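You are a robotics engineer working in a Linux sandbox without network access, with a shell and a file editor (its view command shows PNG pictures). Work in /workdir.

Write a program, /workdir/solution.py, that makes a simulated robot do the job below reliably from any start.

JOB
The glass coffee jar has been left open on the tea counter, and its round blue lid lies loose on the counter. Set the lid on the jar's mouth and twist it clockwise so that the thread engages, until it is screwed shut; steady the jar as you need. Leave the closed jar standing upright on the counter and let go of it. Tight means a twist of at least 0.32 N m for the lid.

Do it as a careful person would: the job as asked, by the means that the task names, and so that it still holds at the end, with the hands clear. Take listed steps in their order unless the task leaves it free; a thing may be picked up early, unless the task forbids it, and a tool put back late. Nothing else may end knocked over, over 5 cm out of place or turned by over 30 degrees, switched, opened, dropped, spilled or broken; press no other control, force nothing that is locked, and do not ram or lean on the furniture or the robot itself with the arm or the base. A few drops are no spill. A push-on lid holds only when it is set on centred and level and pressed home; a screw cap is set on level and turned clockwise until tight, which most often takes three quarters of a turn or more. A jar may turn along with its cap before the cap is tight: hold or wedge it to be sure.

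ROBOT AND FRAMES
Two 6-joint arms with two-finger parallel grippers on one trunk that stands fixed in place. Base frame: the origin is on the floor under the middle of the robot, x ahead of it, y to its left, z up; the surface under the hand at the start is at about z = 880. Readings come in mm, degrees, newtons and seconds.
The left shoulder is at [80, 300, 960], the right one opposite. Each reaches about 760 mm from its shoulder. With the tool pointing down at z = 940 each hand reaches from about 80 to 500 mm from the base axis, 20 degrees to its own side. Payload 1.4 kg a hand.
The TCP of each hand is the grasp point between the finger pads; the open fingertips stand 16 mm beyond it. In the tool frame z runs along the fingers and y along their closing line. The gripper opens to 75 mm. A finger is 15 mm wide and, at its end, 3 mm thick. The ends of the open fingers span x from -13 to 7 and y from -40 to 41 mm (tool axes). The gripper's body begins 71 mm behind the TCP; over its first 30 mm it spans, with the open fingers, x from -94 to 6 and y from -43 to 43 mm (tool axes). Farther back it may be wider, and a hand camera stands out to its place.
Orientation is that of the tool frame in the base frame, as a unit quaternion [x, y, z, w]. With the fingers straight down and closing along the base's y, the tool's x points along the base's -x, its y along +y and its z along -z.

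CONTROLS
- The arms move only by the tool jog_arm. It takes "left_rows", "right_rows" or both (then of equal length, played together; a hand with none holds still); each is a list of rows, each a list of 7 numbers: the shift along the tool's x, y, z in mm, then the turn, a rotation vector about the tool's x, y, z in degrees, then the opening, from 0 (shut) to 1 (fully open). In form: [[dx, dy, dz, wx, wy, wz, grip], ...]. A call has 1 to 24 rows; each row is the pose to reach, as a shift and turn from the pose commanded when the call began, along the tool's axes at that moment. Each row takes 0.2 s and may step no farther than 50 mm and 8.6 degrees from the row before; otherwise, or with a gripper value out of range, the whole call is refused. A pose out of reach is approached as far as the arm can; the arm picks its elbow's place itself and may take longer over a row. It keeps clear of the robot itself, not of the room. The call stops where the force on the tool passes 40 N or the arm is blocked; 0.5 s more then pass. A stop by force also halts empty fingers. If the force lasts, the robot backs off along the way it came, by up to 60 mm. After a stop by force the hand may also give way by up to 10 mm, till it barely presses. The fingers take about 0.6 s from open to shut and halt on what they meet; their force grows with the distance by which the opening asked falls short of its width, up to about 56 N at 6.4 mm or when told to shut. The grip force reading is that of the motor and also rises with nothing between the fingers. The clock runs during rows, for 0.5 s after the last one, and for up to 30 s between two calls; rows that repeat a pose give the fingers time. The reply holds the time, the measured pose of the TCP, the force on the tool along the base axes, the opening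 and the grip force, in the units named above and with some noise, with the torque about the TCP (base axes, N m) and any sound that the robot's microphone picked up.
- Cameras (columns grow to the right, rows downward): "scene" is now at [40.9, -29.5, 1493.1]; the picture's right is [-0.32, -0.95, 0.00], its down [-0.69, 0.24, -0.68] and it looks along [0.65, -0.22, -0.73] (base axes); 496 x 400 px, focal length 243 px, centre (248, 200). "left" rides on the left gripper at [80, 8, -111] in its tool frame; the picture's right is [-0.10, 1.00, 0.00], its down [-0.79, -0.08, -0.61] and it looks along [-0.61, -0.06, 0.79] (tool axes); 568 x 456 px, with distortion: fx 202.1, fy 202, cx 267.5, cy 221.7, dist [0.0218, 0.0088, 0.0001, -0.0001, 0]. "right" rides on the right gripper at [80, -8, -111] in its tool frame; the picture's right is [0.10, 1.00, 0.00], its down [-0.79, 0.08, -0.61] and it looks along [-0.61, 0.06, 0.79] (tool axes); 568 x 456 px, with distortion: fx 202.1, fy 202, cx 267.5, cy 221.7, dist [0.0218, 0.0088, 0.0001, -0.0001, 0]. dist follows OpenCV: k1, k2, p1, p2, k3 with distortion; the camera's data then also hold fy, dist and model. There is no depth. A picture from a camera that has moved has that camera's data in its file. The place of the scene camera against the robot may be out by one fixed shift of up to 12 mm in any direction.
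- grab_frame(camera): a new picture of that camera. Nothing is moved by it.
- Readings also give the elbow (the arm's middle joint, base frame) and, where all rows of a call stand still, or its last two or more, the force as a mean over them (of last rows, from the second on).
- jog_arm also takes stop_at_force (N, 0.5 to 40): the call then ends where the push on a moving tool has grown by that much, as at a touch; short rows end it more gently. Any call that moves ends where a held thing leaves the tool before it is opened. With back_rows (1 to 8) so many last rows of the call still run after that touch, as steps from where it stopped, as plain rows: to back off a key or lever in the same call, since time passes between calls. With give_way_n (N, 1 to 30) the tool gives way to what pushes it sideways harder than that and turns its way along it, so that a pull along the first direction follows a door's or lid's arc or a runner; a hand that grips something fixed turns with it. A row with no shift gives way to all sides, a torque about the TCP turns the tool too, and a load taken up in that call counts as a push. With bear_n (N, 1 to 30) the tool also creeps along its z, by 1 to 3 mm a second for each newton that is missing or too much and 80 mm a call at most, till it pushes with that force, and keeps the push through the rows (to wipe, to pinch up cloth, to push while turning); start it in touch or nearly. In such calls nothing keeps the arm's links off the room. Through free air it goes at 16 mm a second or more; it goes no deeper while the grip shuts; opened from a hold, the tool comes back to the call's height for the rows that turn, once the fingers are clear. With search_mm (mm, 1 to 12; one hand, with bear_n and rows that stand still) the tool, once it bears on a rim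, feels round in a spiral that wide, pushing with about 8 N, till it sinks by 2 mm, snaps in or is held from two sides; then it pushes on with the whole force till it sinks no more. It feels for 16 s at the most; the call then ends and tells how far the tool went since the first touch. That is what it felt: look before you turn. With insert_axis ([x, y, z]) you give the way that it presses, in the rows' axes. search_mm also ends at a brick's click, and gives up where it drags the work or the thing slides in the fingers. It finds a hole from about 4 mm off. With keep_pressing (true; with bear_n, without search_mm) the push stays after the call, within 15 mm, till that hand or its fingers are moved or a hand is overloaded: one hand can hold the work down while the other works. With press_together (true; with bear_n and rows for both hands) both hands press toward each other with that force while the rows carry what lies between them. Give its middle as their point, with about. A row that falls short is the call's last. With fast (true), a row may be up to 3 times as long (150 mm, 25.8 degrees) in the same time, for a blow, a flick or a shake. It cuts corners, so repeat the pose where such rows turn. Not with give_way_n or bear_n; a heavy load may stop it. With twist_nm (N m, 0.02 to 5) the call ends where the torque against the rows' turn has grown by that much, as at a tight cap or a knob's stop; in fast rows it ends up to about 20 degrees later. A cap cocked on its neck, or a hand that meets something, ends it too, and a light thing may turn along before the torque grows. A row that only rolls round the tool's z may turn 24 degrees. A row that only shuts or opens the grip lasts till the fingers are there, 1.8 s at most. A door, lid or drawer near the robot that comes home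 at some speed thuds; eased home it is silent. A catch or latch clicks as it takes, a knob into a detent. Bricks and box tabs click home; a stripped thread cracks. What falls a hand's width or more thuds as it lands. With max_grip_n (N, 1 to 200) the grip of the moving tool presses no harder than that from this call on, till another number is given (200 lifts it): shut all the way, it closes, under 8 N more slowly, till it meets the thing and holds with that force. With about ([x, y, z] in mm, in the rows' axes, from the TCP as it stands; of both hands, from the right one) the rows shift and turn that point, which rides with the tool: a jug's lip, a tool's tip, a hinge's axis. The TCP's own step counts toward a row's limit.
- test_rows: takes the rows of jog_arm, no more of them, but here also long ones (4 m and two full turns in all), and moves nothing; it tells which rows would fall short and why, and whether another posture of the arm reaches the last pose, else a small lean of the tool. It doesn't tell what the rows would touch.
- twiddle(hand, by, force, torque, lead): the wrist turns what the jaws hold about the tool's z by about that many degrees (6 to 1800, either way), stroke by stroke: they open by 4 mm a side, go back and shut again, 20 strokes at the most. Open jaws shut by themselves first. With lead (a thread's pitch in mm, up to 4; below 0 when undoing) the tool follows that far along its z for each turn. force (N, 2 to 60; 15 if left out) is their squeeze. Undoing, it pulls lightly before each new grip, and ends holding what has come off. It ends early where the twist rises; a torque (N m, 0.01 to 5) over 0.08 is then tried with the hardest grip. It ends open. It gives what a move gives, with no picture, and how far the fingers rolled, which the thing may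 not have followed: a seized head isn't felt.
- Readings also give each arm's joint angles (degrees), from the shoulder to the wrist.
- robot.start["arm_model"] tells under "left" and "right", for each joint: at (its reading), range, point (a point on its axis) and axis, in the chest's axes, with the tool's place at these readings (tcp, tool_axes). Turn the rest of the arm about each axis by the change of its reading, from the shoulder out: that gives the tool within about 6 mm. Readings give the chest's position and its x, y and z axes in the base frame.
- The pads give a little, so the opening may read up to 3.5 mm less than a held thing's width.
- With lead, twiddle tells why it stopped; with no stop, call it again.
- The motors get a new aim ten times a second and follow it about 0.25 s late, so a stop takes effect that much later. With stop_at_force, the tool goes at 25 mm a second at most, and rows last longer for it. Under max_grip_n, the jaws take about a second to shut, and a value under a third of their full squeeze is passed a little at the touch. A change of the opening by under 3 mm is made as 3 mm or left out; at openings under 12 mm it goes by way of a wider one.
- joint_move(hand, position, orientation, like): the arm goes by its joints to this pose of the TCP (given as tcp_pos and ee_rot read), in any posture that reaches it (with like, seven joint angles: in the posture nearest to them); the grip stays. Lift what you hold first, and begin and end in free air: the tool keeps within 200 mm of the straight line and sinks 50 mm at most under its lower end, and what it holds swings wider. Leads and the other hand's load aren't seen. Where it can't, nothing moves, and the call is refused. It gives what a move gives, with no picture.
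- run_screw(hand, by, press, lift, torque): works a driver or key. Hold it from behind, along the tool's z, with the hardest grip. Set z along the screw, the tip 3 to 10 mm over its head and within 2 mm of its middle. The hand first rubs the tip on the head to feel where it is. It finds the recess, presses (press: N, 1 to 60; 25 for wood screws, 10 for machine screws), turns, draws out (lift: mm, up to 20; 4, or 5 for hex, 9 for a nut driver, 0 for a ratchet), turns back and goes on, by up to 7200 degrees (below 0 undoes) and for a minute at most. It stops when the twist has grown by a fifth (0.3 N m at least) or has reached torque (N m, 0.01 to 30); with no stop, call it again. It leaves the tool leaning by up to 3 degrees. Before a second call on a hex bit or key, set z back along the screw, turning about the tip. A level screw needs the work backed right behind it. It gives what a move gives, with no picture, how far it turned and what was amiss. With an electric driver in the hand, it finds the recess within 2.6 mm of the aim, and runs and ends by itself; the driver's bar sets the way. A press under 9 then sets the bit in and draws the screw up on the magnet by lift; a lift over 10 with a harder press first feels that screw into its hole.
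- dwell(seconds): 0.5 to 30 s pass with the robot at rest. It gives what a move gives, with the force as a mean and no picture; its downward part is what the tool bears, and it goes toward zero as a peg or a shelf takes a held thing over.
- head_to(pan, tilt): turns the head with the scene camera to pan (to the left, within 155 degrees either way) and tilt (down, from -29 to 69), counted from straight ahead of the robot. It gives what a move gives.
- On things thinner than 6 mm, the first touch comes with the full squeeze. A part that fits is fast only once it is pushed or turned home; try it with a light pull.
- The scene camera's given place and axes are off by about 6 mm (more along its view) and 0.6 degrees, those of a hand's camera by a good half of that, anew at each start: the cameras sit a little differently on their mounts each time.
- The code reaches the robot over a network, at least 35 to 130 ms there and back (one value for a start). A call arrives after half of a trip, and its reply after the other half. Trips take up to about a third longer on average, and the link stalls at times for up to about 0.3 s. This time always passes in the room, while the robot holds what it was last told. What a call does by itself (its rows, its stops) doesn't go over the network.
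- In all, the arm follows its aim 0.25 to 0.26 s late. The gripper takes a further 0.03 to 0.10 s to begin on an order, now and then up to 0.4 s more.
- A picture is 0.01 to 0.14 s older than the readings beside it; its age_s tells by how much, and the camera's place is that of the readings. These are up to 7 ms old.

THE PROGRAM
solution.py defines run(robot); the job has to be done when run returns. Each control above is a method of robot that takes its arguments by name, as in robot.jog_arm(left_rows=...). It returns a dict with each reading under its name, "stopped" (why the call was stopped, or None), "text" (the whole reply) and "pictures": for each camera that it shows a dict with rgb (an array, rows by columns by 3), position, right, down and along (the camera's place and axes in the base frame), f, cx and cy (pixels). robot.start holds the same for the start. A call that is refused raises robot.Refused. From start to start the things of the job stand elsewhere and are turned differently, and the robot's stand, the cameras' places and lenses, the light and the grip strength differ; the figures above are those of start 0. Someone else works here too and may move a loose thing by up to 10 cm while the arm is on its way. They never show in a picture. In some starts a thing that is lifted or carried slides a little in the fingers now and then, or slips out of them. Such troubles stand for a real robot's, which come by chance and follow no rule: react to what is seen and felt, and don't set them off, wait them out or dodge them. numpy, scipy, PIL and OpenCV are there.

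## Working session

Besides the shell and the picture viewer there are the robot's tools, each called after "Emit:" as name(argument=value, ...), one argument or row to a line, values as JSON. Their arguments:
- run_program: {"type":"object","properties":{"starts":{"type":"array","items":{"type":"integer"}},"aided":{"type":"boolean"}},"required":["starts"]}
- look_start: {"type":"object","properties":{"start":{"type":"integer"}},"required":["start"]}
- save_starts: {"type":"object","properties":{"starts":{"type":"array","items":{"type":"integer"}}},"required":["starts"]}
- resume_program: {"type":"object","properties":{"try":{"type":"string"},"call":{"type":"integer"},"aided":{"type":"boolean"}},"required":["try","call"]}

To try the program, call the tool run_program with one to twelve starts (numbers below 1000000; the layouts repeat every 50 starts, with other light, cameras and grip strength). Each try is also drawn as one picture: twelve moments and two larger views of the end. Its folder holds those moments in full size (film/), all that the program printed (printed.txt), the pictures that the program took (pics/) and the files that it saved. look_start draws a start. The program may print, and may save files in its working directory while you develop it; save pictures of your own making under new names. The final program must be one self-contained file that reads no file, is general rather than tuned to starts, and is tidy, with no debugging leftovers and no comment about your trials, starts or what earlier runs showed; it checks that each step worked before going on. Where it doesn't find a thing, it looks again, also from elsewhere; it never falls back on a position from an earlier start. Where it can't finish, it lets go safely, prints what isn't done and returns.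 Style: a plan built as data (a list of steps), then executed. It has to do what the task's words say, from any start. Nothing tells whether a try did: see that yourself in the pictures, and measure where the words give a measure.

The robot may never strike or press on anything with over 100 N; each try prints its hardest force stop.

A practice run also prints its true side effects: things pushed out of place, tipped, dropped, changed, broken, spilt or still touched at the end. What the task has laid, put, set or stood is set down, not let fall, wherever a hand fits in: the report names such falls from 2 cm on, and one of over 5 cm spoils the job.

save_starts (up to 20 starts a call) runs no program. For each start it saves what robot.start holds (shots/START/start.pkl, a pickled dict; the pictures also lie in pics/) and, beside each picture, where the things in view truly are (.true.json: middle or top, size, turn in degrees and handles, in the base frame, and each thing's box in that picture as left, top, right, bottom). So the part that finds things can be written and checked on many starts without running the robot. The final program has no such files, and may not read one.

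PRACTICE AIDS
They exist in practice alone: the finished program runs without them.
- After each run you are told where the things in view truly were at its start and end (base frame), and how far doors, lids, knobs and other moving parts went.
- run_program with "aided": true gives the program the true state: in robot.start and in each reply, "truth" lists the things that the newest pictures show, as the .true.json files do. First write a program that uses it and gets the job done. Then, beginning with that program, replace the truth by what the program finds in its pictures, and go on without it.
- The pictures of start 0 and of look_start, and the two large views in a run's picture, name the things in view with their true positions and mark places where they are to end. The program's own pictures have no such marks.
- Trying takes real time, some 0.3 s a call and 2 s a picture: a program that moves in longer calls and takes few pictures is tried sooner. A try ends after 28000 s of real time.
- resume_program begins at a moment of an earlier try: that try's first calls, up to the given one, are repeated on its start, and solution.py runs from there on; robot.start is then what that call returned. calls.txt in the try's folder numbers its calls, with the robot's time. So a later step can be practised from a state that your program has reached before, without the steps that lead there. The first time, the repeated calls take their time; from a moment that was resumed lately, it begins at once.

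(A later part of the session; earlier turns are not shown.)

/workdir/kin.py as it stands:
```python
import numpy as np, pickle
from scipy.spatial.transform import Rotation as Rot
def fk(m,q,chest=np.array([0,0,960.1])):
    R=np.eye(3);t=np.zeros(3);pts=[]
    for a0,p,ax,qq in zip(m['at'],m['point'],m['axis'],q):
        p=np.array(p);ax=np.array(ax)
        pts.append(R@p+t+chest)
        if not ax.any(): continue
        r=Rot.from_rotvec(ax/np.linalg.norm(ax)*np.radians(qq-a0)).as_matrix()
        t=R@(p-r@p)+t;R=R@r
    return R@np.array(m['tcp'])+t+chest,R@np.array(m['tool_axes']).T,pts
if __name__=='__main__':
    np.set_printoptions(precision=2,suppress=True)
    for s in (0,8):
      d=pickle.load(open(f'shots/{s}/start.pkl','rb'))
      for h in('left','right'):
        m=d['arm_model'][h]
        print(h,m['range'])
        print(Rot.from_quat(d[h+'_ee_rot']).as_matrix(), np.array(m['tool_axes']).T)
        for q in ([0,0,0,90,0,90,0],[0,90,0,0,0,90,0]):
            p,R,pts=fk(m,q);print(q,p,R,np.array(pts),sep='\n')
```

```bash
cd /workdir; cat >> kin.py <<'E'

RNG=np.array([[-148,173],[-88,118],[2,175],[-88,88],[2,178],[-118,118]],float)
def tool_R(yaw,lean):
    """yaw: heading of fingers (deg), lean: from straight down toward heading; >0 camera goes down"""
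    return Rot.from_euler('ZY',[yaw,180-lean],degrees=True).as_matrix()
def ik(hand,p,R):
    """returns q (6: J1 as +z rotation, J2,J4,J5,J6-90,J7) and slack in mm"""
    s=1 if hand=='left' else -1
    W=p+R@np.array([-44,0,-166.3])
    d=W-np.array([60,300*s,960.1])
    a=np.arctan2(d[1],d[0])
    Rl=Rot.from_euler('z',-a).as_matrix()@R
    z=Rl[:,2]
    yaw=np.arcsin(z[1]); pitch=np.arctan2(-z[2],z[0])
    R0=Rot.from_euler('YZ',[pitch,yaw]).as_matrix()@np.array([[0,0,1],[0,1,0],[-1,0,0.]])
    Rr=R0.T@Rl
    roll=np.arctan2(Rr[1,0],Rr[0,0])
    r=np.hypot(d[0],d[1])-20-74*np.cos(pitch); h=d[2]+74*np.sin(pitch)
    L=np.hypot(r,h); l1=264;l2=np.hypot(245,60)
    slack=l1+l2-L
    c=np.clip((L*L-l1*l1-l2*l2)/(2*l1*l2),-1,1)
    e=np.arccos(c)
    q2=np.arctan2(r,h)-np.arctan2(l2*np.sin(e),l1+l2*np.cos(e))
    q4=e+np.arctan2(60,245)
    q5=pitch-q2-(q4-np.pi/2)
    return np.degrees([a,q2,q4,q5,yaw,roll]),slack
def ok(hand,p,R,m=3,ms=3):
    q,sl=ik(hand,np.array(p,float),R)
    return sl>ms and abs(q[3])<88-m and abs(q[4])<88-m and abs(q[5])<118-m and -88<q[1]<118-m
E
cat > t1.py <<'E'
from kin import *
np.set_printoptions(precision=1,suppress=True)
d=pickle.load(open('shots/0/start.pkl','rb'))
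print(ik('left',np.array(d['left_tcp_pos']),Rot.from_quat(d['left_ee_rot']).as_matrix()),d['left_joint angles'])
def ranges(v,a):
    out=[];st=None
    for x,o in zip(a,v):
        if o and st is None: st=x
        if not o and st is not None: out.append((st,pr));st=None
        pr=x
    if st is not None: out.append((st,pr))
    return out
for z in (897,1045):
  for dist in (450,500,550,600,630,660,700):
    print('z',z,'dist',dist)
    for lean in (-80,-60,-45,-30,0,20,30,40,45,50,60,70,80,90):
        ys=list(range(-180,181,3))
        r=ranges([ok('left',[60+dist,300,z],tool_R(y,lean)) for y in ys],ys)
        if r: print('   lean',lean,r,end=';')
    print()
E
python3 t1.py
```

```text
(array([-0.3, 26.5, 93.4, 59.6,  0.5,  0.2]), np.float64(119.67917736632802)) [0.3, 26.6, 0.0, 93.3, 59.7, 90.4, -0.3]
z 897 dist 450
   lean -80 [(-114, -105), (105, 114)];   lean -60 [(-123, -96), (96, 123)];   lean -45 [(-126, -90), (90, 126)];   lean -30 [(-126, -84), (84, 126)];   lean 0 [(-120, -6), (6, 120)];   lean 20 [(-111, 111)];   lean 30 [(-99, 99)];   lean 40 [(-93, 93)];   lean 45 [(-90, 90)];   lean 50 [(-87, 87)];   lean 60 [(-84, 84)];   lean 70 [(-78, 78)];   lean 80 [(-72, 72)];   lean 90 [(-63, -33), (33, 63)];
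z 897 dist 500
   lean -80 [(-114, -108), (108, 114)];   lean -60 [(-120, -102), (102, 120)];   lean -45 [(-123, -99), (99, 123)];   lean -30 [(-123, -96), (96, 123)];   lean 0 [(-117, -102), (102, 117)];   lean 20 [(-81, 81)];   lean 30 [(-81, 81)];   lean 40 [(-81, 81)];   lean 45 [(-81, 81)];   lean 50 [(-81, 81)];   lean 60 [(-78, 78)];   lean 70 [(-78, 78)];   lean 80 [(-72, 72)];   lean 90 [(-63, 63)];
z 897 dist 550
   lean -80 [(-111, -108), (108, 111)];   lean -60 [(-120, -108), (108, 120)];   lean -45 [(-123, -108), (108, 123)];   lean -30 [(-123, -111), (111, 123)];   lean 30 [(-51, 51)];   lean 40 [(-63, 63)];   lean 45 [(-66, 66)];   lean 50 [(-69, 69)];   lean 60 [(-72, 72)];   lean 70 [(-72, 72)];   lean 80 [(-72, 72)];   lean 90 [(-66, 66)];
z 897 dist 600
   lean -80 [(-111, -111), (111, 111)];   lean -60 [(-117, -117), (117, 117)];   lean -45 [(-120, -120), (120, 120)];   lean 40 [(-39, 39)];   lean 45 [(-48, 48)];   lean 50 [(-54, 54)];   lean 60 [(-60, 60)];   lean 70 [(-63, 63)];   lean 80 [(-69, 69)];   lean 90 [(-66, 66)];
z 897 dist 630
   lean 40 [(-9, 9)];   lean 45 [(-30, 30)];   lean 50 [(-42, 42)];   lean 60 [(-51, 51)];   lean 70 [(-57, 57)];   lean 80 [(-63, 63)];   lean 90 [(-69, 69)];
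z 897 dist 660
   lean 50 [(-21, 21)];   lean 60 [(-42, 42)];   lean 70 [(-51, 51)];   lean 80 [(-57, 57)];   lean 90 [(-63, 63)];
z 897 dist 700
   lean 60 [(-18, 18)];   lean 70 [(-36, 36)];   lean 80 [(-45, 45)];   lean 90 [(-48, 48)];
z 1045 dist 450
   lean -80 [(-114, -111), (111, 114)];   lean -60 [(-123, -108), (108, 123)];   lean -45 [(-126, -111), (111, 126)];   lean -30 [(-126, -114), (114, 126)];   lean 30 [(-51, 51)];   lean 40 [(-63, 63)];   lean 45 [(-66, 66)];   lean 50 [(-66, 66)];   lean 60 [(-69, 69)];   lean 70 [(-69, 69)];   lean 80 [(-69, 69)];   lean 90 [(-63, 63)];
z 1045 dist 500
   lean -80 [(-114, -111), (111, 114)];   lean -60 [(-120, -111), (111, 120)];   lean -45 [(-123, -114), (114, 123)];   lean -30 [(-123, -123), (123, 123)];   lean 30 [(-21, 21)];   lean 40 [(-51, 51)];   lean 45 [(-57, 57)];   lean 50 [(-60, 60)];   lean 60 [(-66, 66)];   lean 70 [(-69, 69)];   lean 80 [(-69, 69)];   lean 90 [(-63, 63)];
z 1045 dist 550
   lean -80 [(-111, -111), (111, 111)];   lean -60 [(-120, -114), (114, 120)];   lean -45 [(-123, -123), (123, 123)];   lean 40 [(-18, 18)];   lean 45 [(-36, 36)];   lean 50 [(-45, 45)];   lean 60 [(-57, 57)];   lean 70 [(-63, 63)];   lean 80 [(-66, 66)];   lean 90 [(-66, 66)];
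z 1045 dist 600
   lean 50 [(-18, 18)];   lean 60 [(-42, 42)];   lean 70 [(-54, 54)];   lean 80 [(-63, 63)];   lean 90 [(-66, 66)];
z 1045 dist 630
   lean 60 [(-30, 30)];   lean 70 [(-45, 45)];   lean 80 [(-57, 57)];   lean 90 [(-66, 66)];
z 1045 dist 660
   lean 70 [(-33, 33)];   lean 80 [(-48, 48)];   lean 90 [(-57, 57)];
z 1045 dist 700
   lean 80 [(-30, 30)];   lean 90 [(-42, 42)];
```

```bash
cd /workdir; cat > solution.py <<'E'
import numpy as np, os, pickle
from scipy.spatial.transform import Rotation as Rot
def tool_R(yaw,lean):
    return Rot.from_euler('ZY',[yaw,180-lean],degrees=True)
def run(robot):
    print(os.getcwd(), os.listdir('.'))
    print([x for x in dir(robot) if not x.startswith('_')])
    T={t['name']:t for t in robot.start['truth']} if isinstance(robot.start['truth'],list) else robot.start['truth']
    print(T)
    jar=np.array([550,-88,880.]); lid=np.array([590,23,880.])
    def go(h,p,yaw,lean):
        r=robot.joint_move(hand=h,position=[float(x) for x in p],orientation=tool_R(yaw,lean).as_quat().tolist())
        print('GO',h,p,yaw,lean,tool_R(yaw,lean).as_quat().round(3));print(r['text'])
        return r
    def dirv(y): return np.array([np.cos(np.radians(y)),np.sin(np.radians(y)),0])
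    r=robot.jog_arm(left_rows=[[10*i,0,-20*i,0,0,0,1] for i in range(1,6)],right_rows=[[10*i,0,-20*i,0,0,0,1] for i in range(1,6)])
    print(r['text'], r['pictures'].keys(), r.keys())
    go('right',jar-dirv(30)*110+[0,0,110],30,55)
    r=robot.grab_frame(camera='right'); print(r['text'], r.keys(), r.get('truth'))
    go('right',jar-dirv(30)*70+[0,0,150],30,55)
    r=robot.grab_frame(camera='right')
    go('right',jar-dirv(30)*70+[0,0,70],30,50)
    r=robot.grab_frame(camera='right')
    go('right',[420,-150,1000],60,60)
    go('left',[480,90,980],-30,45)
    robot.grab_frame(camera='left')
    robot.grab_frame(camera='right')
    robot.head_to(pan=0,tilt=50)
    robot.grab_frame(camera='scene')
E
```

```text
(no output)
```

Emit:
run_program(
  starts=[0],
  aided=true,
)

```text
start 0: the program ran to its end; ended at 9 s after 13 calls; force stops 0; side effects: none; picture: runs/003_start0/film.png
truly, at the start (base frame, mm): coffee jar middle [550.0, -88.0, 961.0], turned -63.0 degrees; lid middle [590.0, 23.0, 893.0], turned -7.0 degrees; tea counter drawer 1 middle [664.0, -167.0, 710.0], slid to 0.0 (shut 0.0, open 391.0); microwave door middle [371.0, -700.0, 1021.0], turned to 0.0 degrees (shut 0.0, open 100.0); kettle switch middle [780.0, 486.0, 918.0], turned to 0.0 degrees (shut 0.0, open 14.0); mug middle [849.0, -250.0, 927.0], turned -42.0 degrees
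truly, at the end (base frame, mm): coffee jar middle [550.0, -88.0, 961.0], turned -63.0 degrees; lid middle [590.0, 23.0, 893.0], turned -7.0 degrees; tea counter drawer 1 middle [664.0, -167.0, 710.0], slid to 0.0 (shut 0.0, open 391.0); mug middle [883.0, 28.0, 927.0], turned -94.0 degrees; mug middle [866.0, -111.0, 927.0], turned -10.0 degrees; mug middle [849.0, -250.0, 927.0], turned -42.0 degrees
truly, parts that move: tea counter drawer 1 slides from 0 (shut) to 391 (open) mm: 0 at the start, 0 to 0 on the way, 0 at the end; microwave door turns from 0 (shut) to 100 (open) degrees: 0 at the start, 0 to 0 on the way, 0 at the end; kettle switch turns from 0 (shut) to 14 (open) degrees: 0 at the start, 0 to 0 on the way, 0 at the end
87.0, 1223.1]
chest position: [-0.0, 0.0, 960.1]
chest axes: [[1.0, 0.0, 0.0], [0.0, 1.0, 0.0], [0.0, 0.0, 1.0]]
head pan, tilt: [-18.8, 47.1]
GO right [ 489.37822174 -123.          950.        ] 30 50 [-0.235  0.875  0.109  0.408]
time_s: 5.1
left_tcp_pos: [346.6, 299.9, 980.2]
left_ee_rot: [0.006, 1.0, 0.004, -0.003]
left_force: [0.5, 0.6, -1.2]
left_moment: [-0.02, -0.04, -0.01]
left_finger_gap: 75.0
left_gripper_force: 0.0
left_joint angles: [0.3, 13.1, 0.0, 90.0, 77.3, 90.4, -0.4]
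left_elbow: [140.1, 300.0, 1216.9]
right_tcp_pos: [490.3, -123.7, 954.6]
right_ee_rot: [-0.233, 0.875, 0.11, 0.41]
right_force: [0.7, -0.9, 3.0]
right_moment: [0.03, 0.14, 0.05]
right_finger_gap: 75.0
right_gripper_force: 0.1
right_joint angles: [20.2, 10.9, 0.0, 110.7, 8.6, 82.6, -6.1]
right_elbow: [124.9, -276.1, 1219.0]
chest position: [-0.0, 0.0, 960.1]
chest axes: [[1.0, 0.0, 0.0], [0.0, 1.0, 0.0], [0.0, 0.0, 1.0]]
head pan, tilt: [-18.8, 47.1]
GO right [420, -150, 1000] 60 60 [-0.433  0.75   0.25   0.433]
time_s: 6.2
left_tcp_pos: [346.6, 299.7, 980.2]
left_ee_rot: [0.007, 1.0, 0.003, -0.003]
left_force: [0.9, 0.4, -0.8]
left_moment: [-0.01, -0.05, 0.02]
left_finger_gap: 75.0
left_gripper_force: 0.1
left_joint angles: [0.3, 13.1, 0.0, 90.0, 77.3, 90.4, -0.4]
left_elbow: [140.0, 299.1, 1217.0]
right_tcp_pos: [423.6, -148.9, 1002.3]
right_ee_rot: [-0.433, 0.749, 0.247, 0.436]
right_force: [2.2, 0.8, -0.2]
right_moment: [0.02, -0.08, -0.09]
right_finger_gap: 75.0
right_gripper_force: 0.0
right_joint angles: [8.6, -3.7, 0.0, 118.9, 17.2, 47.7, -32.0]
right_elbow: [63.1, -299.9, 1223.0]
chest position: [-0.0, 0.0, 960.1]
chest axes: [[1.0, 0.0, 0.0], [0.0, 1.0, 0.0], [0.0, 0.0, 1.0]]
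head pan, tilt: [-18.8, 47.1]
GO left [480, 90, 980] -30 45 [ 0.239  0.892 -0.099  0.37 ]
time_s: 7.4
left_tcp_pos: [482.3, 89.9, 984.5]
left_ee_rot: [0.231, 0.891, -0.1, 0.377]
left_force: [-0.9, 0.4, 0.4]
left_moment: [0.0, -0.04, 0.03]
left_finger_gap: 75.0
left_gripper_force: 0.1
left_joint angles: [25.7, 13.1, 0.0, 98.2, 22.8, 87.3, -2.3]
left_elbow: [132.0, 265.2, 1217.0]
right_tcp_pos: [423.4, -149.3, 1001.9]
right_ee_rot: [-0.433, 0.75, 0.247, 0.435]
right_force: [3.3, 1.2, 2.4]
right_moment: [-0.02, -0.03, -0.02]
right_finger_gap: 75.0
right_gripper_force: 0.1
right_joint angles: [8.6, -3.7, 0.0, 119.0, 17.2, 47.7, -32.0]
right_elbow: [63.1, -299.9, 1223.0]
chest position: [-0.0, -0.1, 960.1]
chest axes: [[1.0, 0.0, 0.0], [0.0, 1.0, 0.0], [0.0, 0.0, 1.0]]
head pan, tilt: [-18.8, 47.1]
```

```bash
cd /workdir; ls -R runs/003_start0 | head -60; head -c 3500 runs/003_start0/printed.txt; cat runs/003_start0/calls.txt
```

```text
runs/003_start0:
calls.txt
film
film.png
pics
printed.txt
solution.py

runs/003_start0/film:
00_0s.png
01_0s.png
02_5s.png
03_5s.png
04_5s.png
05_5s.png
06_9s.png
07_9s.png
08_9s.png
09_9s.png
10_9s.png
11_9s.png

runs/003_start0/pics:
000_left.json
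000_left.png
000_right.json
000_right.png
000_scene.json
000_scene.png
003_right.json
003_right.png
005_right.json
005_right.png
008_right.json
008_right.png
011_left.json
011_left.png
012_right.json
012_right.png
014_scene.json
014_scene.png
/workdir/runs/003_start0 ['.link', 'solution.py', 'printed.txt', 'pics']
['Refused', 'start']
{'coffee jar': {'name': 'coffee jar', 'centre': [550.0, -88.0, 961.0], 'size': [80.0, 80.0, 163.0], 'yaw': -63.0, 'tilt': 0, 'foot_top_z': [880.0, 1043.0]}, 'lid': {'name': 'lid', 'centre': [590.0, 23.0, 893.0], 'size': [66.0, 65.0, 26.0], 'yaw': -7.0, 'tilt': 0, 'foot_top_z': [880.0, 906.0]}, 'tea counter drawer 1': {'name': 'tea counter drawer 1', 'centre': [664.0, -167.0, 710.0], 'handles': [[446.0, -141.0, 752.0]], 'moves': 'slides', 'axis': [-0.99, 0.12, 0.0], 'now': 0.0, 'shut_open': [0.0, 391.0]}, 'microwave door': {'name': 'microwave door', 'centre': [371.0, -700.0, 1021.0], 'handles': [[302.0, -838.0, 1021.0]], 'moves': 'turns', 'axis': [0.0, 0.0, -1.0], 'pivot': [377.0, -528.0, 1015.0], 'now': 0.0, 'shut_open': [0.0, 100.0]}, 'kettle switch': {'name': 'kettle switch', 'centre': [780.0, 486.0, 918.0], 'handles': [[776.0, 484.0, 922.0]], 'moves': 'turns', 'axis': [0.39, -0.92, 0.0], 'pivot': [816.0, 501.0, 918.0], 'now': 0.0, 'shut_open': [0.0, 14.0]}, 'mug': {'name': 'mug', 'centre': [849.0, -250.0, 927.0], 'size': [116.0, 78.0, 95.0], 'yaw': -42.0, 'tilt': 0, 'foot_top_z': [880.0, 975.0], 'handles': [[890.0, -286.0, 935.0]]}}
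time_s: 1.6
left_tcp_pos: [346.5, 300.0, 980.3]
left_ee_rot: [0.006, 1.0, 0.003, -0.004]
left_force: [1.5, 0.0, -2.4]
left_moment: [0.01, -0.02, -0.01]
left_finger_gap: 75.0
left_gripper_force: 0.0
left_joint angles: [0.3, 13.1, 0.0, 90.0, 77.3, 90.4, -0.5]
left_elbow: [140.1, 300.0, 1216.9]
right_tcp_pos: [347.4, -298.0, 979.7]
right_ee_rot: [-0.004, 1.0, 0.003, -0.005]
right_force: [0.9, 0.2, -2.4]
right_moment: [0.01, -0.01, -0.01]
right_finger_gap: 75.0
right_gripper_force: 0.0
right_joint angles: [0.2, 13.5, 0.0, 89.6, 77.5, 89.6, -0.3]
right_elbow: [141.9, -300.0, 1217.0]
left joints allow a turn about the tool's z of: [120.0, -120.0]
right joints allow a turn about the tool's z of: [120.0, -120.0]
chest position: [-0.0, 0.0, 960.1]
chest axes: [[1.0, 0.0, 0.0], [0.0, 1.0, 0.0], [0.0, 0.0, 1.0]]
head pan, tilt: [-18.8, 47.1] dict_keys([]) dict_keys(['stopped', 'text', 'time_s', 'left_tcp_pos', 'left_ee_rot', 'left_force', 'left_moment', 'left_finger_gap', 'left_gripper_force', 'left_joint angles', 'left_elbow', 'right_tcp_pos', 'right_ee_rot', 'right_force', 'right_moment', 'right_finger_gap', 'right_gripper_force', 'right_joint angles', 'right_elbow', "left joints allow a turn about the tool's z of", "right joints allow a turn about the tool's z of", 'chest position', 'chest axes', 'head pan, tilt', 'truth', 'pictures'])
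GO right [ 454.73720558 -143.          990.        ] 30 55 [-0.23   0.857  0.12   0.446]
time_s: 2.9
left_tcp_pos: [346.6, 299.9, 980.2]
left_ee_rot: [0.007, 1.0, 0.004, -0.003]
left_force: [1.7, 0.2, -0.5]
left_moment: [-0.01, -0.06, -0.01]
left_finger_gap: 75.0
left_gripper_force: 0.1
left_joint angles: [0.3, 13.1, 0.0, 90.0, 77.3, 90.4, -0.4]
left_elbow: [140.1, 300.0, 1216.9]
right_tcp_pos: [456.4, -143.7, 988.5]
right_ee_rot: [-0.224, 0.859, 0.118, 0.445]
right_force: [5.5, 1.2, 1.9]
right_moment: [-0.02, 0.11, -0.07]
right_finger_gap: 75.0
right_gripper_force: 0.0
right_joint angles: [18.7, -1.7, 0.0, 119.3, 8.1, 81.2, -6.0]
right_elbow: [72.2, -295.9, 1224.1]
chest position: [-0.0, 0.0, 960.1]
chest axes: [[1.0, 0.0, 0.0], [0.0, 1.0, 0.0], [0.0, 0.0, 1.0]]
head pan, tilt: [-18.8, 47.1]
taken dict_keys(['stopped', 'text', 'taken', 'truth', 'pictures']) [{'name': 'coffee jar', 'centre1 1.6 s jog_arm
2 2.9 s joint_move
3 3.0 s grab_frame
4 4.0 s joint_move
5 4.1 s grab_frame
6 5.1 s joint_move
7 5.2 s grab_frame
8 6.2 s joint_move
9 7.4 s joint_move
10 7.5 s grab_frame
11 7.6 s grab_frame
12 8.9 s head_to
13 9.1 s grab_frame
```

```bash
cd /workdir; cat > mont.py <<'E'
import sys,cv2,numpy as np
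# mont.py out cols scale files...
out=sys.argv[1];cols=int(sys.argv[2]);sc=float(sys.argv[3]);ims=[]
for f in sys.argv[4:]:
    im=cv2.imread(f)
    if ('left' in f or 'right' in f) and 'my/' not in f: im=im[::-1,::-1].copy()
    im=cv2.resize(im,None,fx=sc,fy=sc,interpolation=cv2.INTER_CUBIC if sc>1 else cv2.INTER_AREA)
    cv2.putText(im,f.split('/')[-1][:-4],(3,14),0,0.5,(0,255,255),1)
    ims.append(im)
H=max(i.shape[0] for i in ims);W=max(i.shape[1] for i in ims)
rows=(len(ims)+cols-1)//cols
m=np.zeros((rows*H,cols*W,3),np.uint8)
for k,i in enumerate(ims): m[k//cols*H:k//cols*H+i.shape[0],k%cols*W:k%cols*W+i.shape[1]]=i
cv2.imwrite(out,m)
E
P=runs/003_start0/pics; python3 mont.py my/m.png 3 1.1 $P/003_right.png $P/005_right.png $P/008_right.png $P/011_left.png $P/012_right.png $P/014_scene.png
```

```text
(no output)
```

View /workdir/my/m.png

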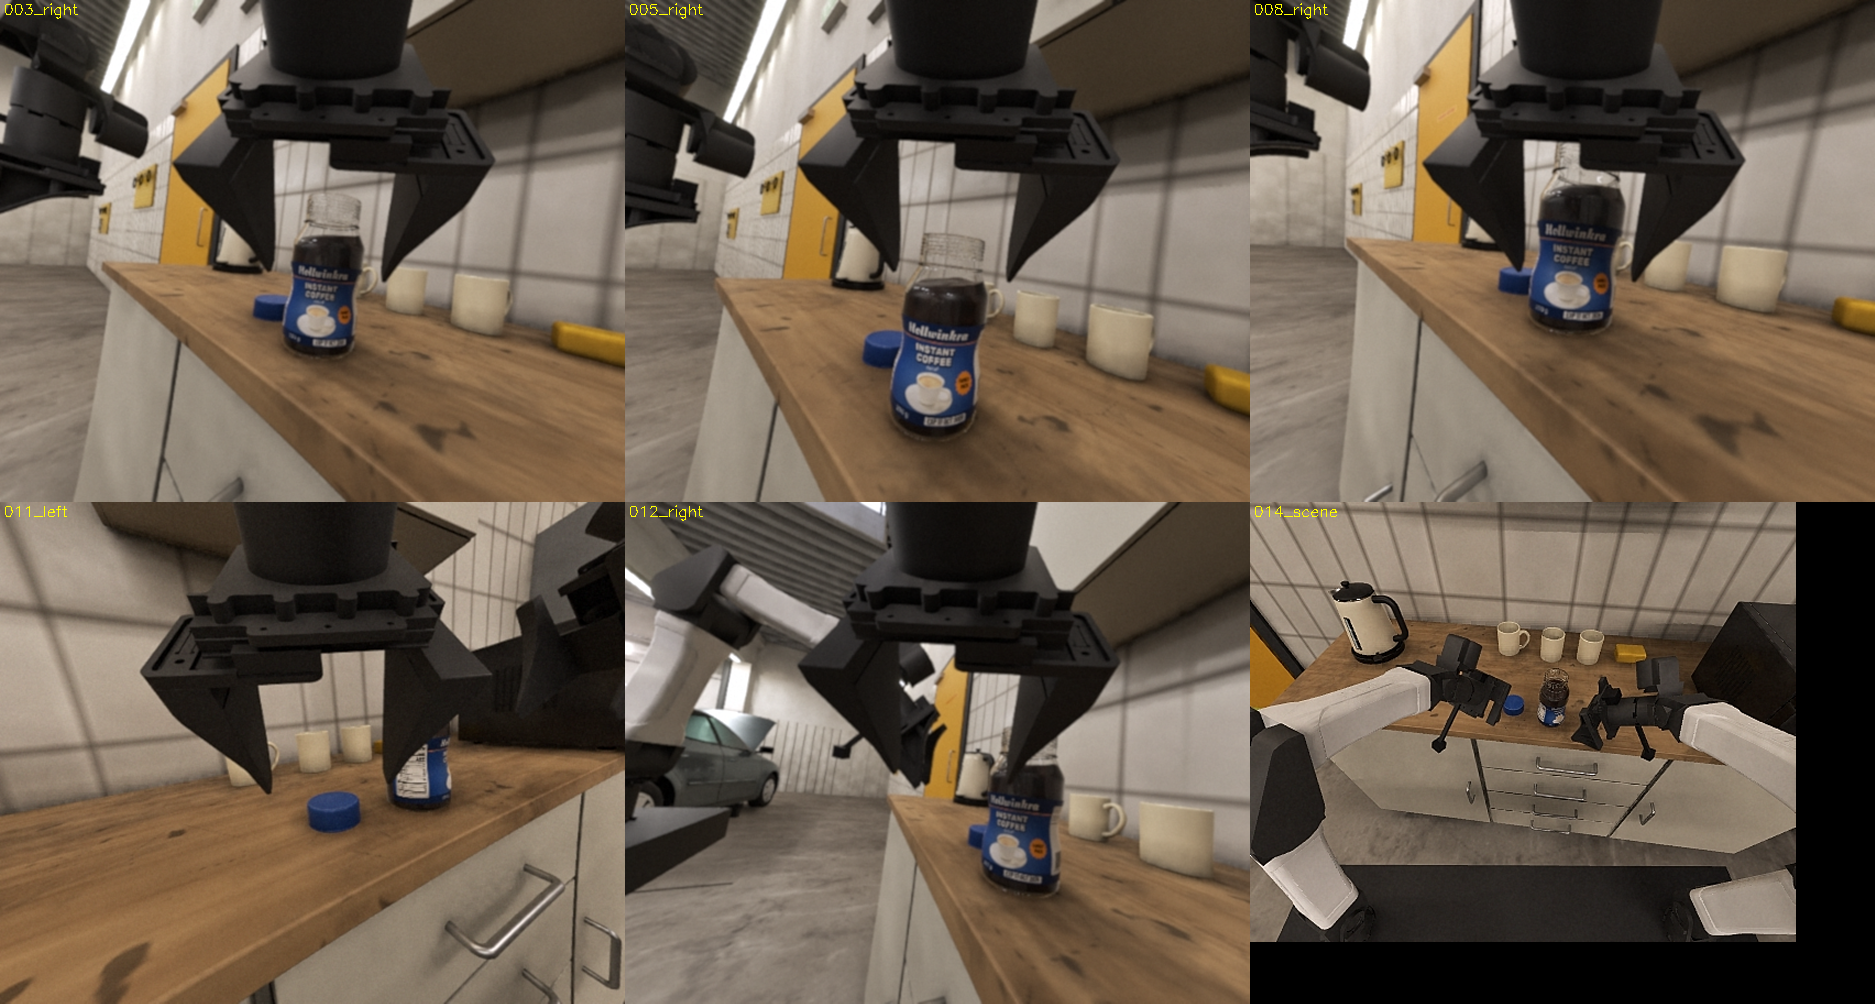

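View /workdir/runs/003_start0/film.png

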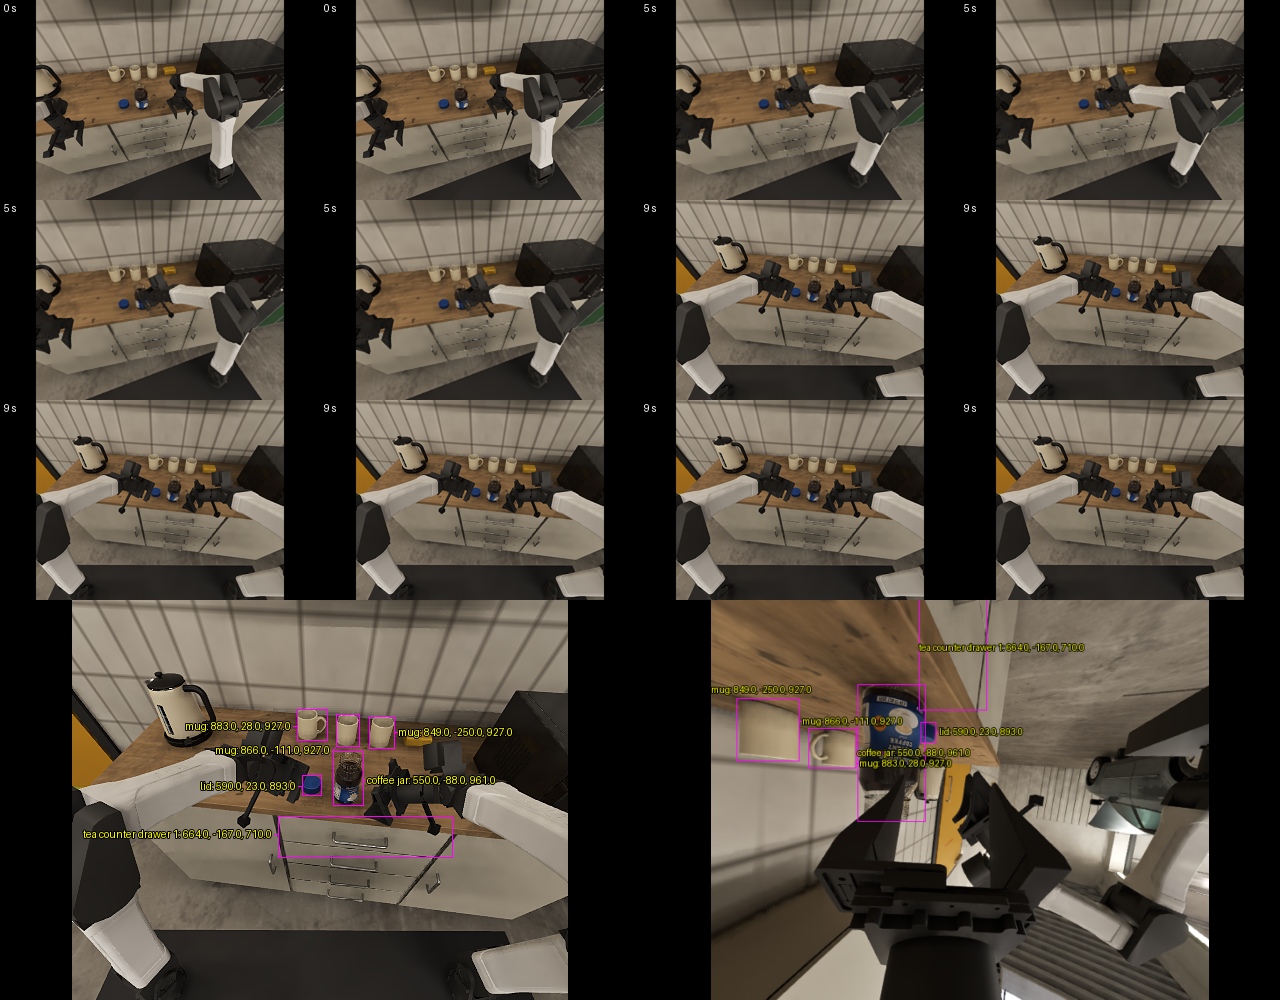

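```bash
cd /workdir; cat > rect.py <<'E'
import numpy as np,cv2,json
def load(f):
    c=json.load(open(f[:-4]+'.json'));c['rgb']=cv2.imread(f)[:,:,::-1].copy();return c
def proj(c,P):
    d=np.asarray(P,float)-np.array(c['position'])
    z=d@np.array(c['along']);x=d@np.array(c['right'])/z;y=d@np.array(c['down'])/z
    if 'dist' in c:
        k1,k2,p1,p2,k3=c['dist'];r2=x*x+y*y;g=1+k1*r2+k2*r2*r2+k3*r2**3
        x,y=x*g+2*p1*x*y+p2*(r2+2*x*x),y*g+p1*(r2+2*y*y)+2*p2*x*y
    return np.stack([c['cx']+c['f']*x,c['cy']+c.get('fy',c['f'])*y],-1)
def front(c,ctr,w=70,z0=-30,z1=190,s=4):
    v=np.array([*ctr[:2],0])-np.array([*c['position'][:2],0]);v/=np.linalg.norm(v)
    r=np.array([v[1],-v[0],0])
    U,Z=np.meshgrid(np.arange(-w,w,1/s),np.arange(z1,z0,-1/s))
    P=np.array([ctr[0],ctr[1],880])+U[...,None]*r+Z[...,None]*np.array([0,0,1])
    uv=proj(c,P).astype(np.float32)
    im=cv2.remap(c['rgb'],uv[...,0],uv[...,1],cv2.INTER_CUBIC)
    for z in range(0,z1,20):
        y=int((z1-z)*s);cv2.line(im,(0,y),(20,y),(0,255,0),1);cv2.putText(im,str(z),(22,y+4),0,0.4,(0,255,0),1)
    for u in range(-60,61,10):
        x=int((u+w)*s);cv2.line(im,(x,0),(x,15),(0,255,0),1);cv2.line(im,(x,im.shape[0]-15),(x,im.shape[0]),(0,255,0),1)
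    return im
if __name__=='__main__':
    P='runs/003_start0/pics/'
    ims=[front(load(P+f),[550,-88]) for f in('003_right.png','005_right.png','008_right.png')]
    cv2.imwrite('my/m.png',np.hstack(ims)[:,:,::-1])
E
python3 rect.py
```

```text
(no output)
```

View /workdir/my/m.png

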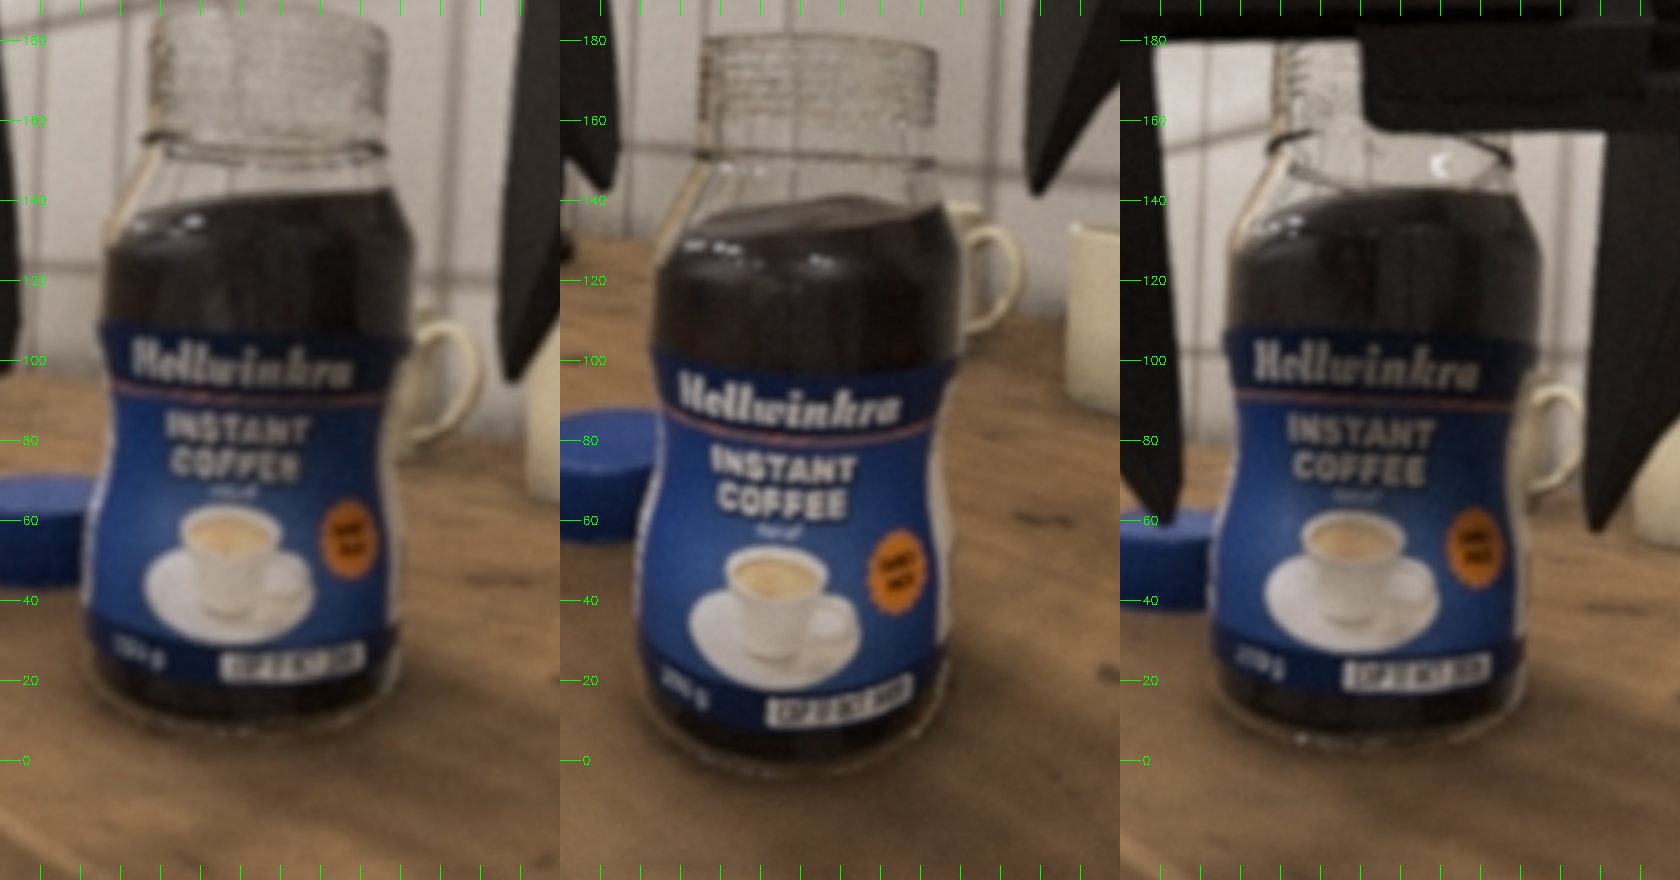

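```bash
cd /workdir; cat > solution.py <<'E'
import numpy as np, os, pickle
from scipy.spatial.transform import Rotation as Rot
def tool_R(yaw,lean):
    return Rot.from_euler('ZY',[yaw,180-lean],degrees=True)
def run(robot):
    def go(h,p,yaw,lean):
        r=robot.joint_move(hand=h,position=[float(x) for x in p],orientation=tool_R(yaw,lean).as_quat().tolist())
        print('GO',h,p,yaw,lean,r[h+'_tcp_pos'],r[h+'_ee_rot'],r['stopped'])
        return r
    r=robot.jog_arm(left_rows=[[10*i,0,-20*i,0,0,0,1] for i in range(1,6)],right_rows=[[10*i,0,-20*i,0,0,0,1] for i in range(1,6)])
    go('right',[380,-100,1080],85,65)
    go('left',[380,100,960],0,0)
    robot.grab_frame(camera='right')
    go('left',[380,100,960],-90,0)
    robot.grab_frame(camera='right')
    go('left',[380,100,960],80,0)
    robot.grab_frame(camera='right')
    go('left',[380,60,1000],-80,80)
    robot.grab_frame(camera='right')
    robot.head_to(pan=0,tilt=55)
    robot.grab_frame(camera='scene')
    go('left',[480,80,1000],0,80)
    robot.grab_frame(camera='right')
    robot.grab_frame(camera='scene')
E
```

```text
(no output)
```

Emit:
run_program(
  starts=[2],
)

```text
start 2: the program ran to its end; ended at 13 s after 15 calls; force stops 0; side effects: none; picture: runs/004_start2/film.png
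truly, at the start (base frame, mm): coffee jar middle [595.0, -164.0, 961.0], turned 165.0 degrees; lid middle [626.0, 117.0, 893.0], turned 2.0 degrees; microwave door middle [524.0, -632.0, 1021.0], turned to 0.0 degrees (shut 0.0, open 100.0); tea counter drawer 1 middle [729.0, -59.0, 710.0], slid to 0.0 (shut 0.0, open 391.0)
truly, at the end (base frame, mm): coffee jar middle [595.0, -164.0, 961.0], turned 165.0 degrees; lid middle [626.0, 117.0, 893.0], turned 2.0 degrees; tea counter drawer 1 middle [729.0, -59.0, 710.0], slid to 0.0 (shut 0.0, open 391.0); mug middle [920.0, 30.0, 927.0], turned -1.0 degrees; mug middle [914.0, 170.0, 927.0], turned -85.0 degrees
truly, parts that move: microwave door turns from 0 (shut) to 100 (open) degrees: 0 at the start, 0 to 0 on the way, 0 at the end; tea counter drawer 1 slides from 0 (shut) to 391 (open) mm: 0 at the start, 0 to 0 on the way, 0 at the end
GO right [380, -100, 1080] 85 65 [381.7, -100.8, 1077.9] [-0.566, 0.627, 0.362, 0.394] None
GO left [380, 100, 960] 0 0 [378.3, 98.3, 962.1] [0.007, 1.0, -0.005, 0.004] None
GO left [380, 100, 960] -90 0 [380.3, 100.0, 956.5] [0.703, 0.711, -0.003, -0.006] None
GO left [380, 100, 960] 80 0 [379.7, 98.5, 957.0] [-0.638, 0.77, 0.003, -0.003] None
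GO left [380, 60, 1000] -80 80 [381.5, 58.9, 997.5] [0.49, 0.591, -0.414, 0.489] None
GO left [480, 80, 1000] 0 80 [478.4, 83.1, 997.7] [0.003, 0.77, 0.004, 0.638] None
```

```bash
cd /workdir; P=runs/004_start2/pics; ls $P/*.png; python3 - <<'E'
from rect import *
from scipy.spatial.transform import Rotation as Rot
import glob
fs=sorted(glob.glob('runs/004_start2/pics/0*_right.png'))[1:]
def view(f,p,q,ax,off):
    c=load(f);R=Rot.from_quat(q).as_matrix();s=2.6
    U,Z=np.meshgrid(np.arange(-140,110,1/s),np.arange(-250,40,1/s))
    T=np.zeros(U.shape+(3,));T[...,ax]=U;T[...,1-ax]=off;T[...,2]=Z
    uv=proj(c,np.array(p)+T@R.T).astype(np.float32)
    im=cv2.remap(c['rgb'],uv[...,0],uv[...,1],cv2.INTER_CUBIC)
    im=(255*(im/255.)**0.55).astype(np.uint8)
    for z in range(-240,40,20):
        y=int((z+250)*s);cv2.line(im,(0,y),(20,y),(0,255,0),1);cv2.putText(im,str(z),(22,y+4),0,0.4,(0,255,0),1)
    for u in range(-140,110,20):
        x=int((u+140)*s);cv2.line(im,(x,im.shape[0]-15),(x,im.shape[0]),(0,255,0),1);cv2.putText(im,str(u),(x-10,im.shape[0]-20),0,0.4,(0,255,0),1)
    return im
ims=[view(fs[0],[378.3, 98.3, 962.1],[0.007, 1.0, -0.005, 0.004],0,0),view(fs[1],[380.3, 100.0, 956.5],[0.703, 0.711, -0.003, -0.006],1,-44),view(fs[4],[478.4, 83.1, 997.7],[0.003, 0.77, 0.004, 0.638],0,0)]
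cv2.imwrite('my/m.png',np.hstack(ims)[:,:,::-1])
E
```

```text
runs/004_start2/pics/000_left.png
runs/004_start2/pics/000_right.png
runs/004_start2/pics/000_scene.png
runs/004_start2/pics/004_right.png
runs/004_start2/pics/007_right.png
runs/004_start2/pics/009_right.png
runs/004_start2/pics/011_right.png
runs/004_start2/pics/014_scene.png
runs/004_start2/pics/016_right.png
runs/004_start2/pics/017_scene.png
```

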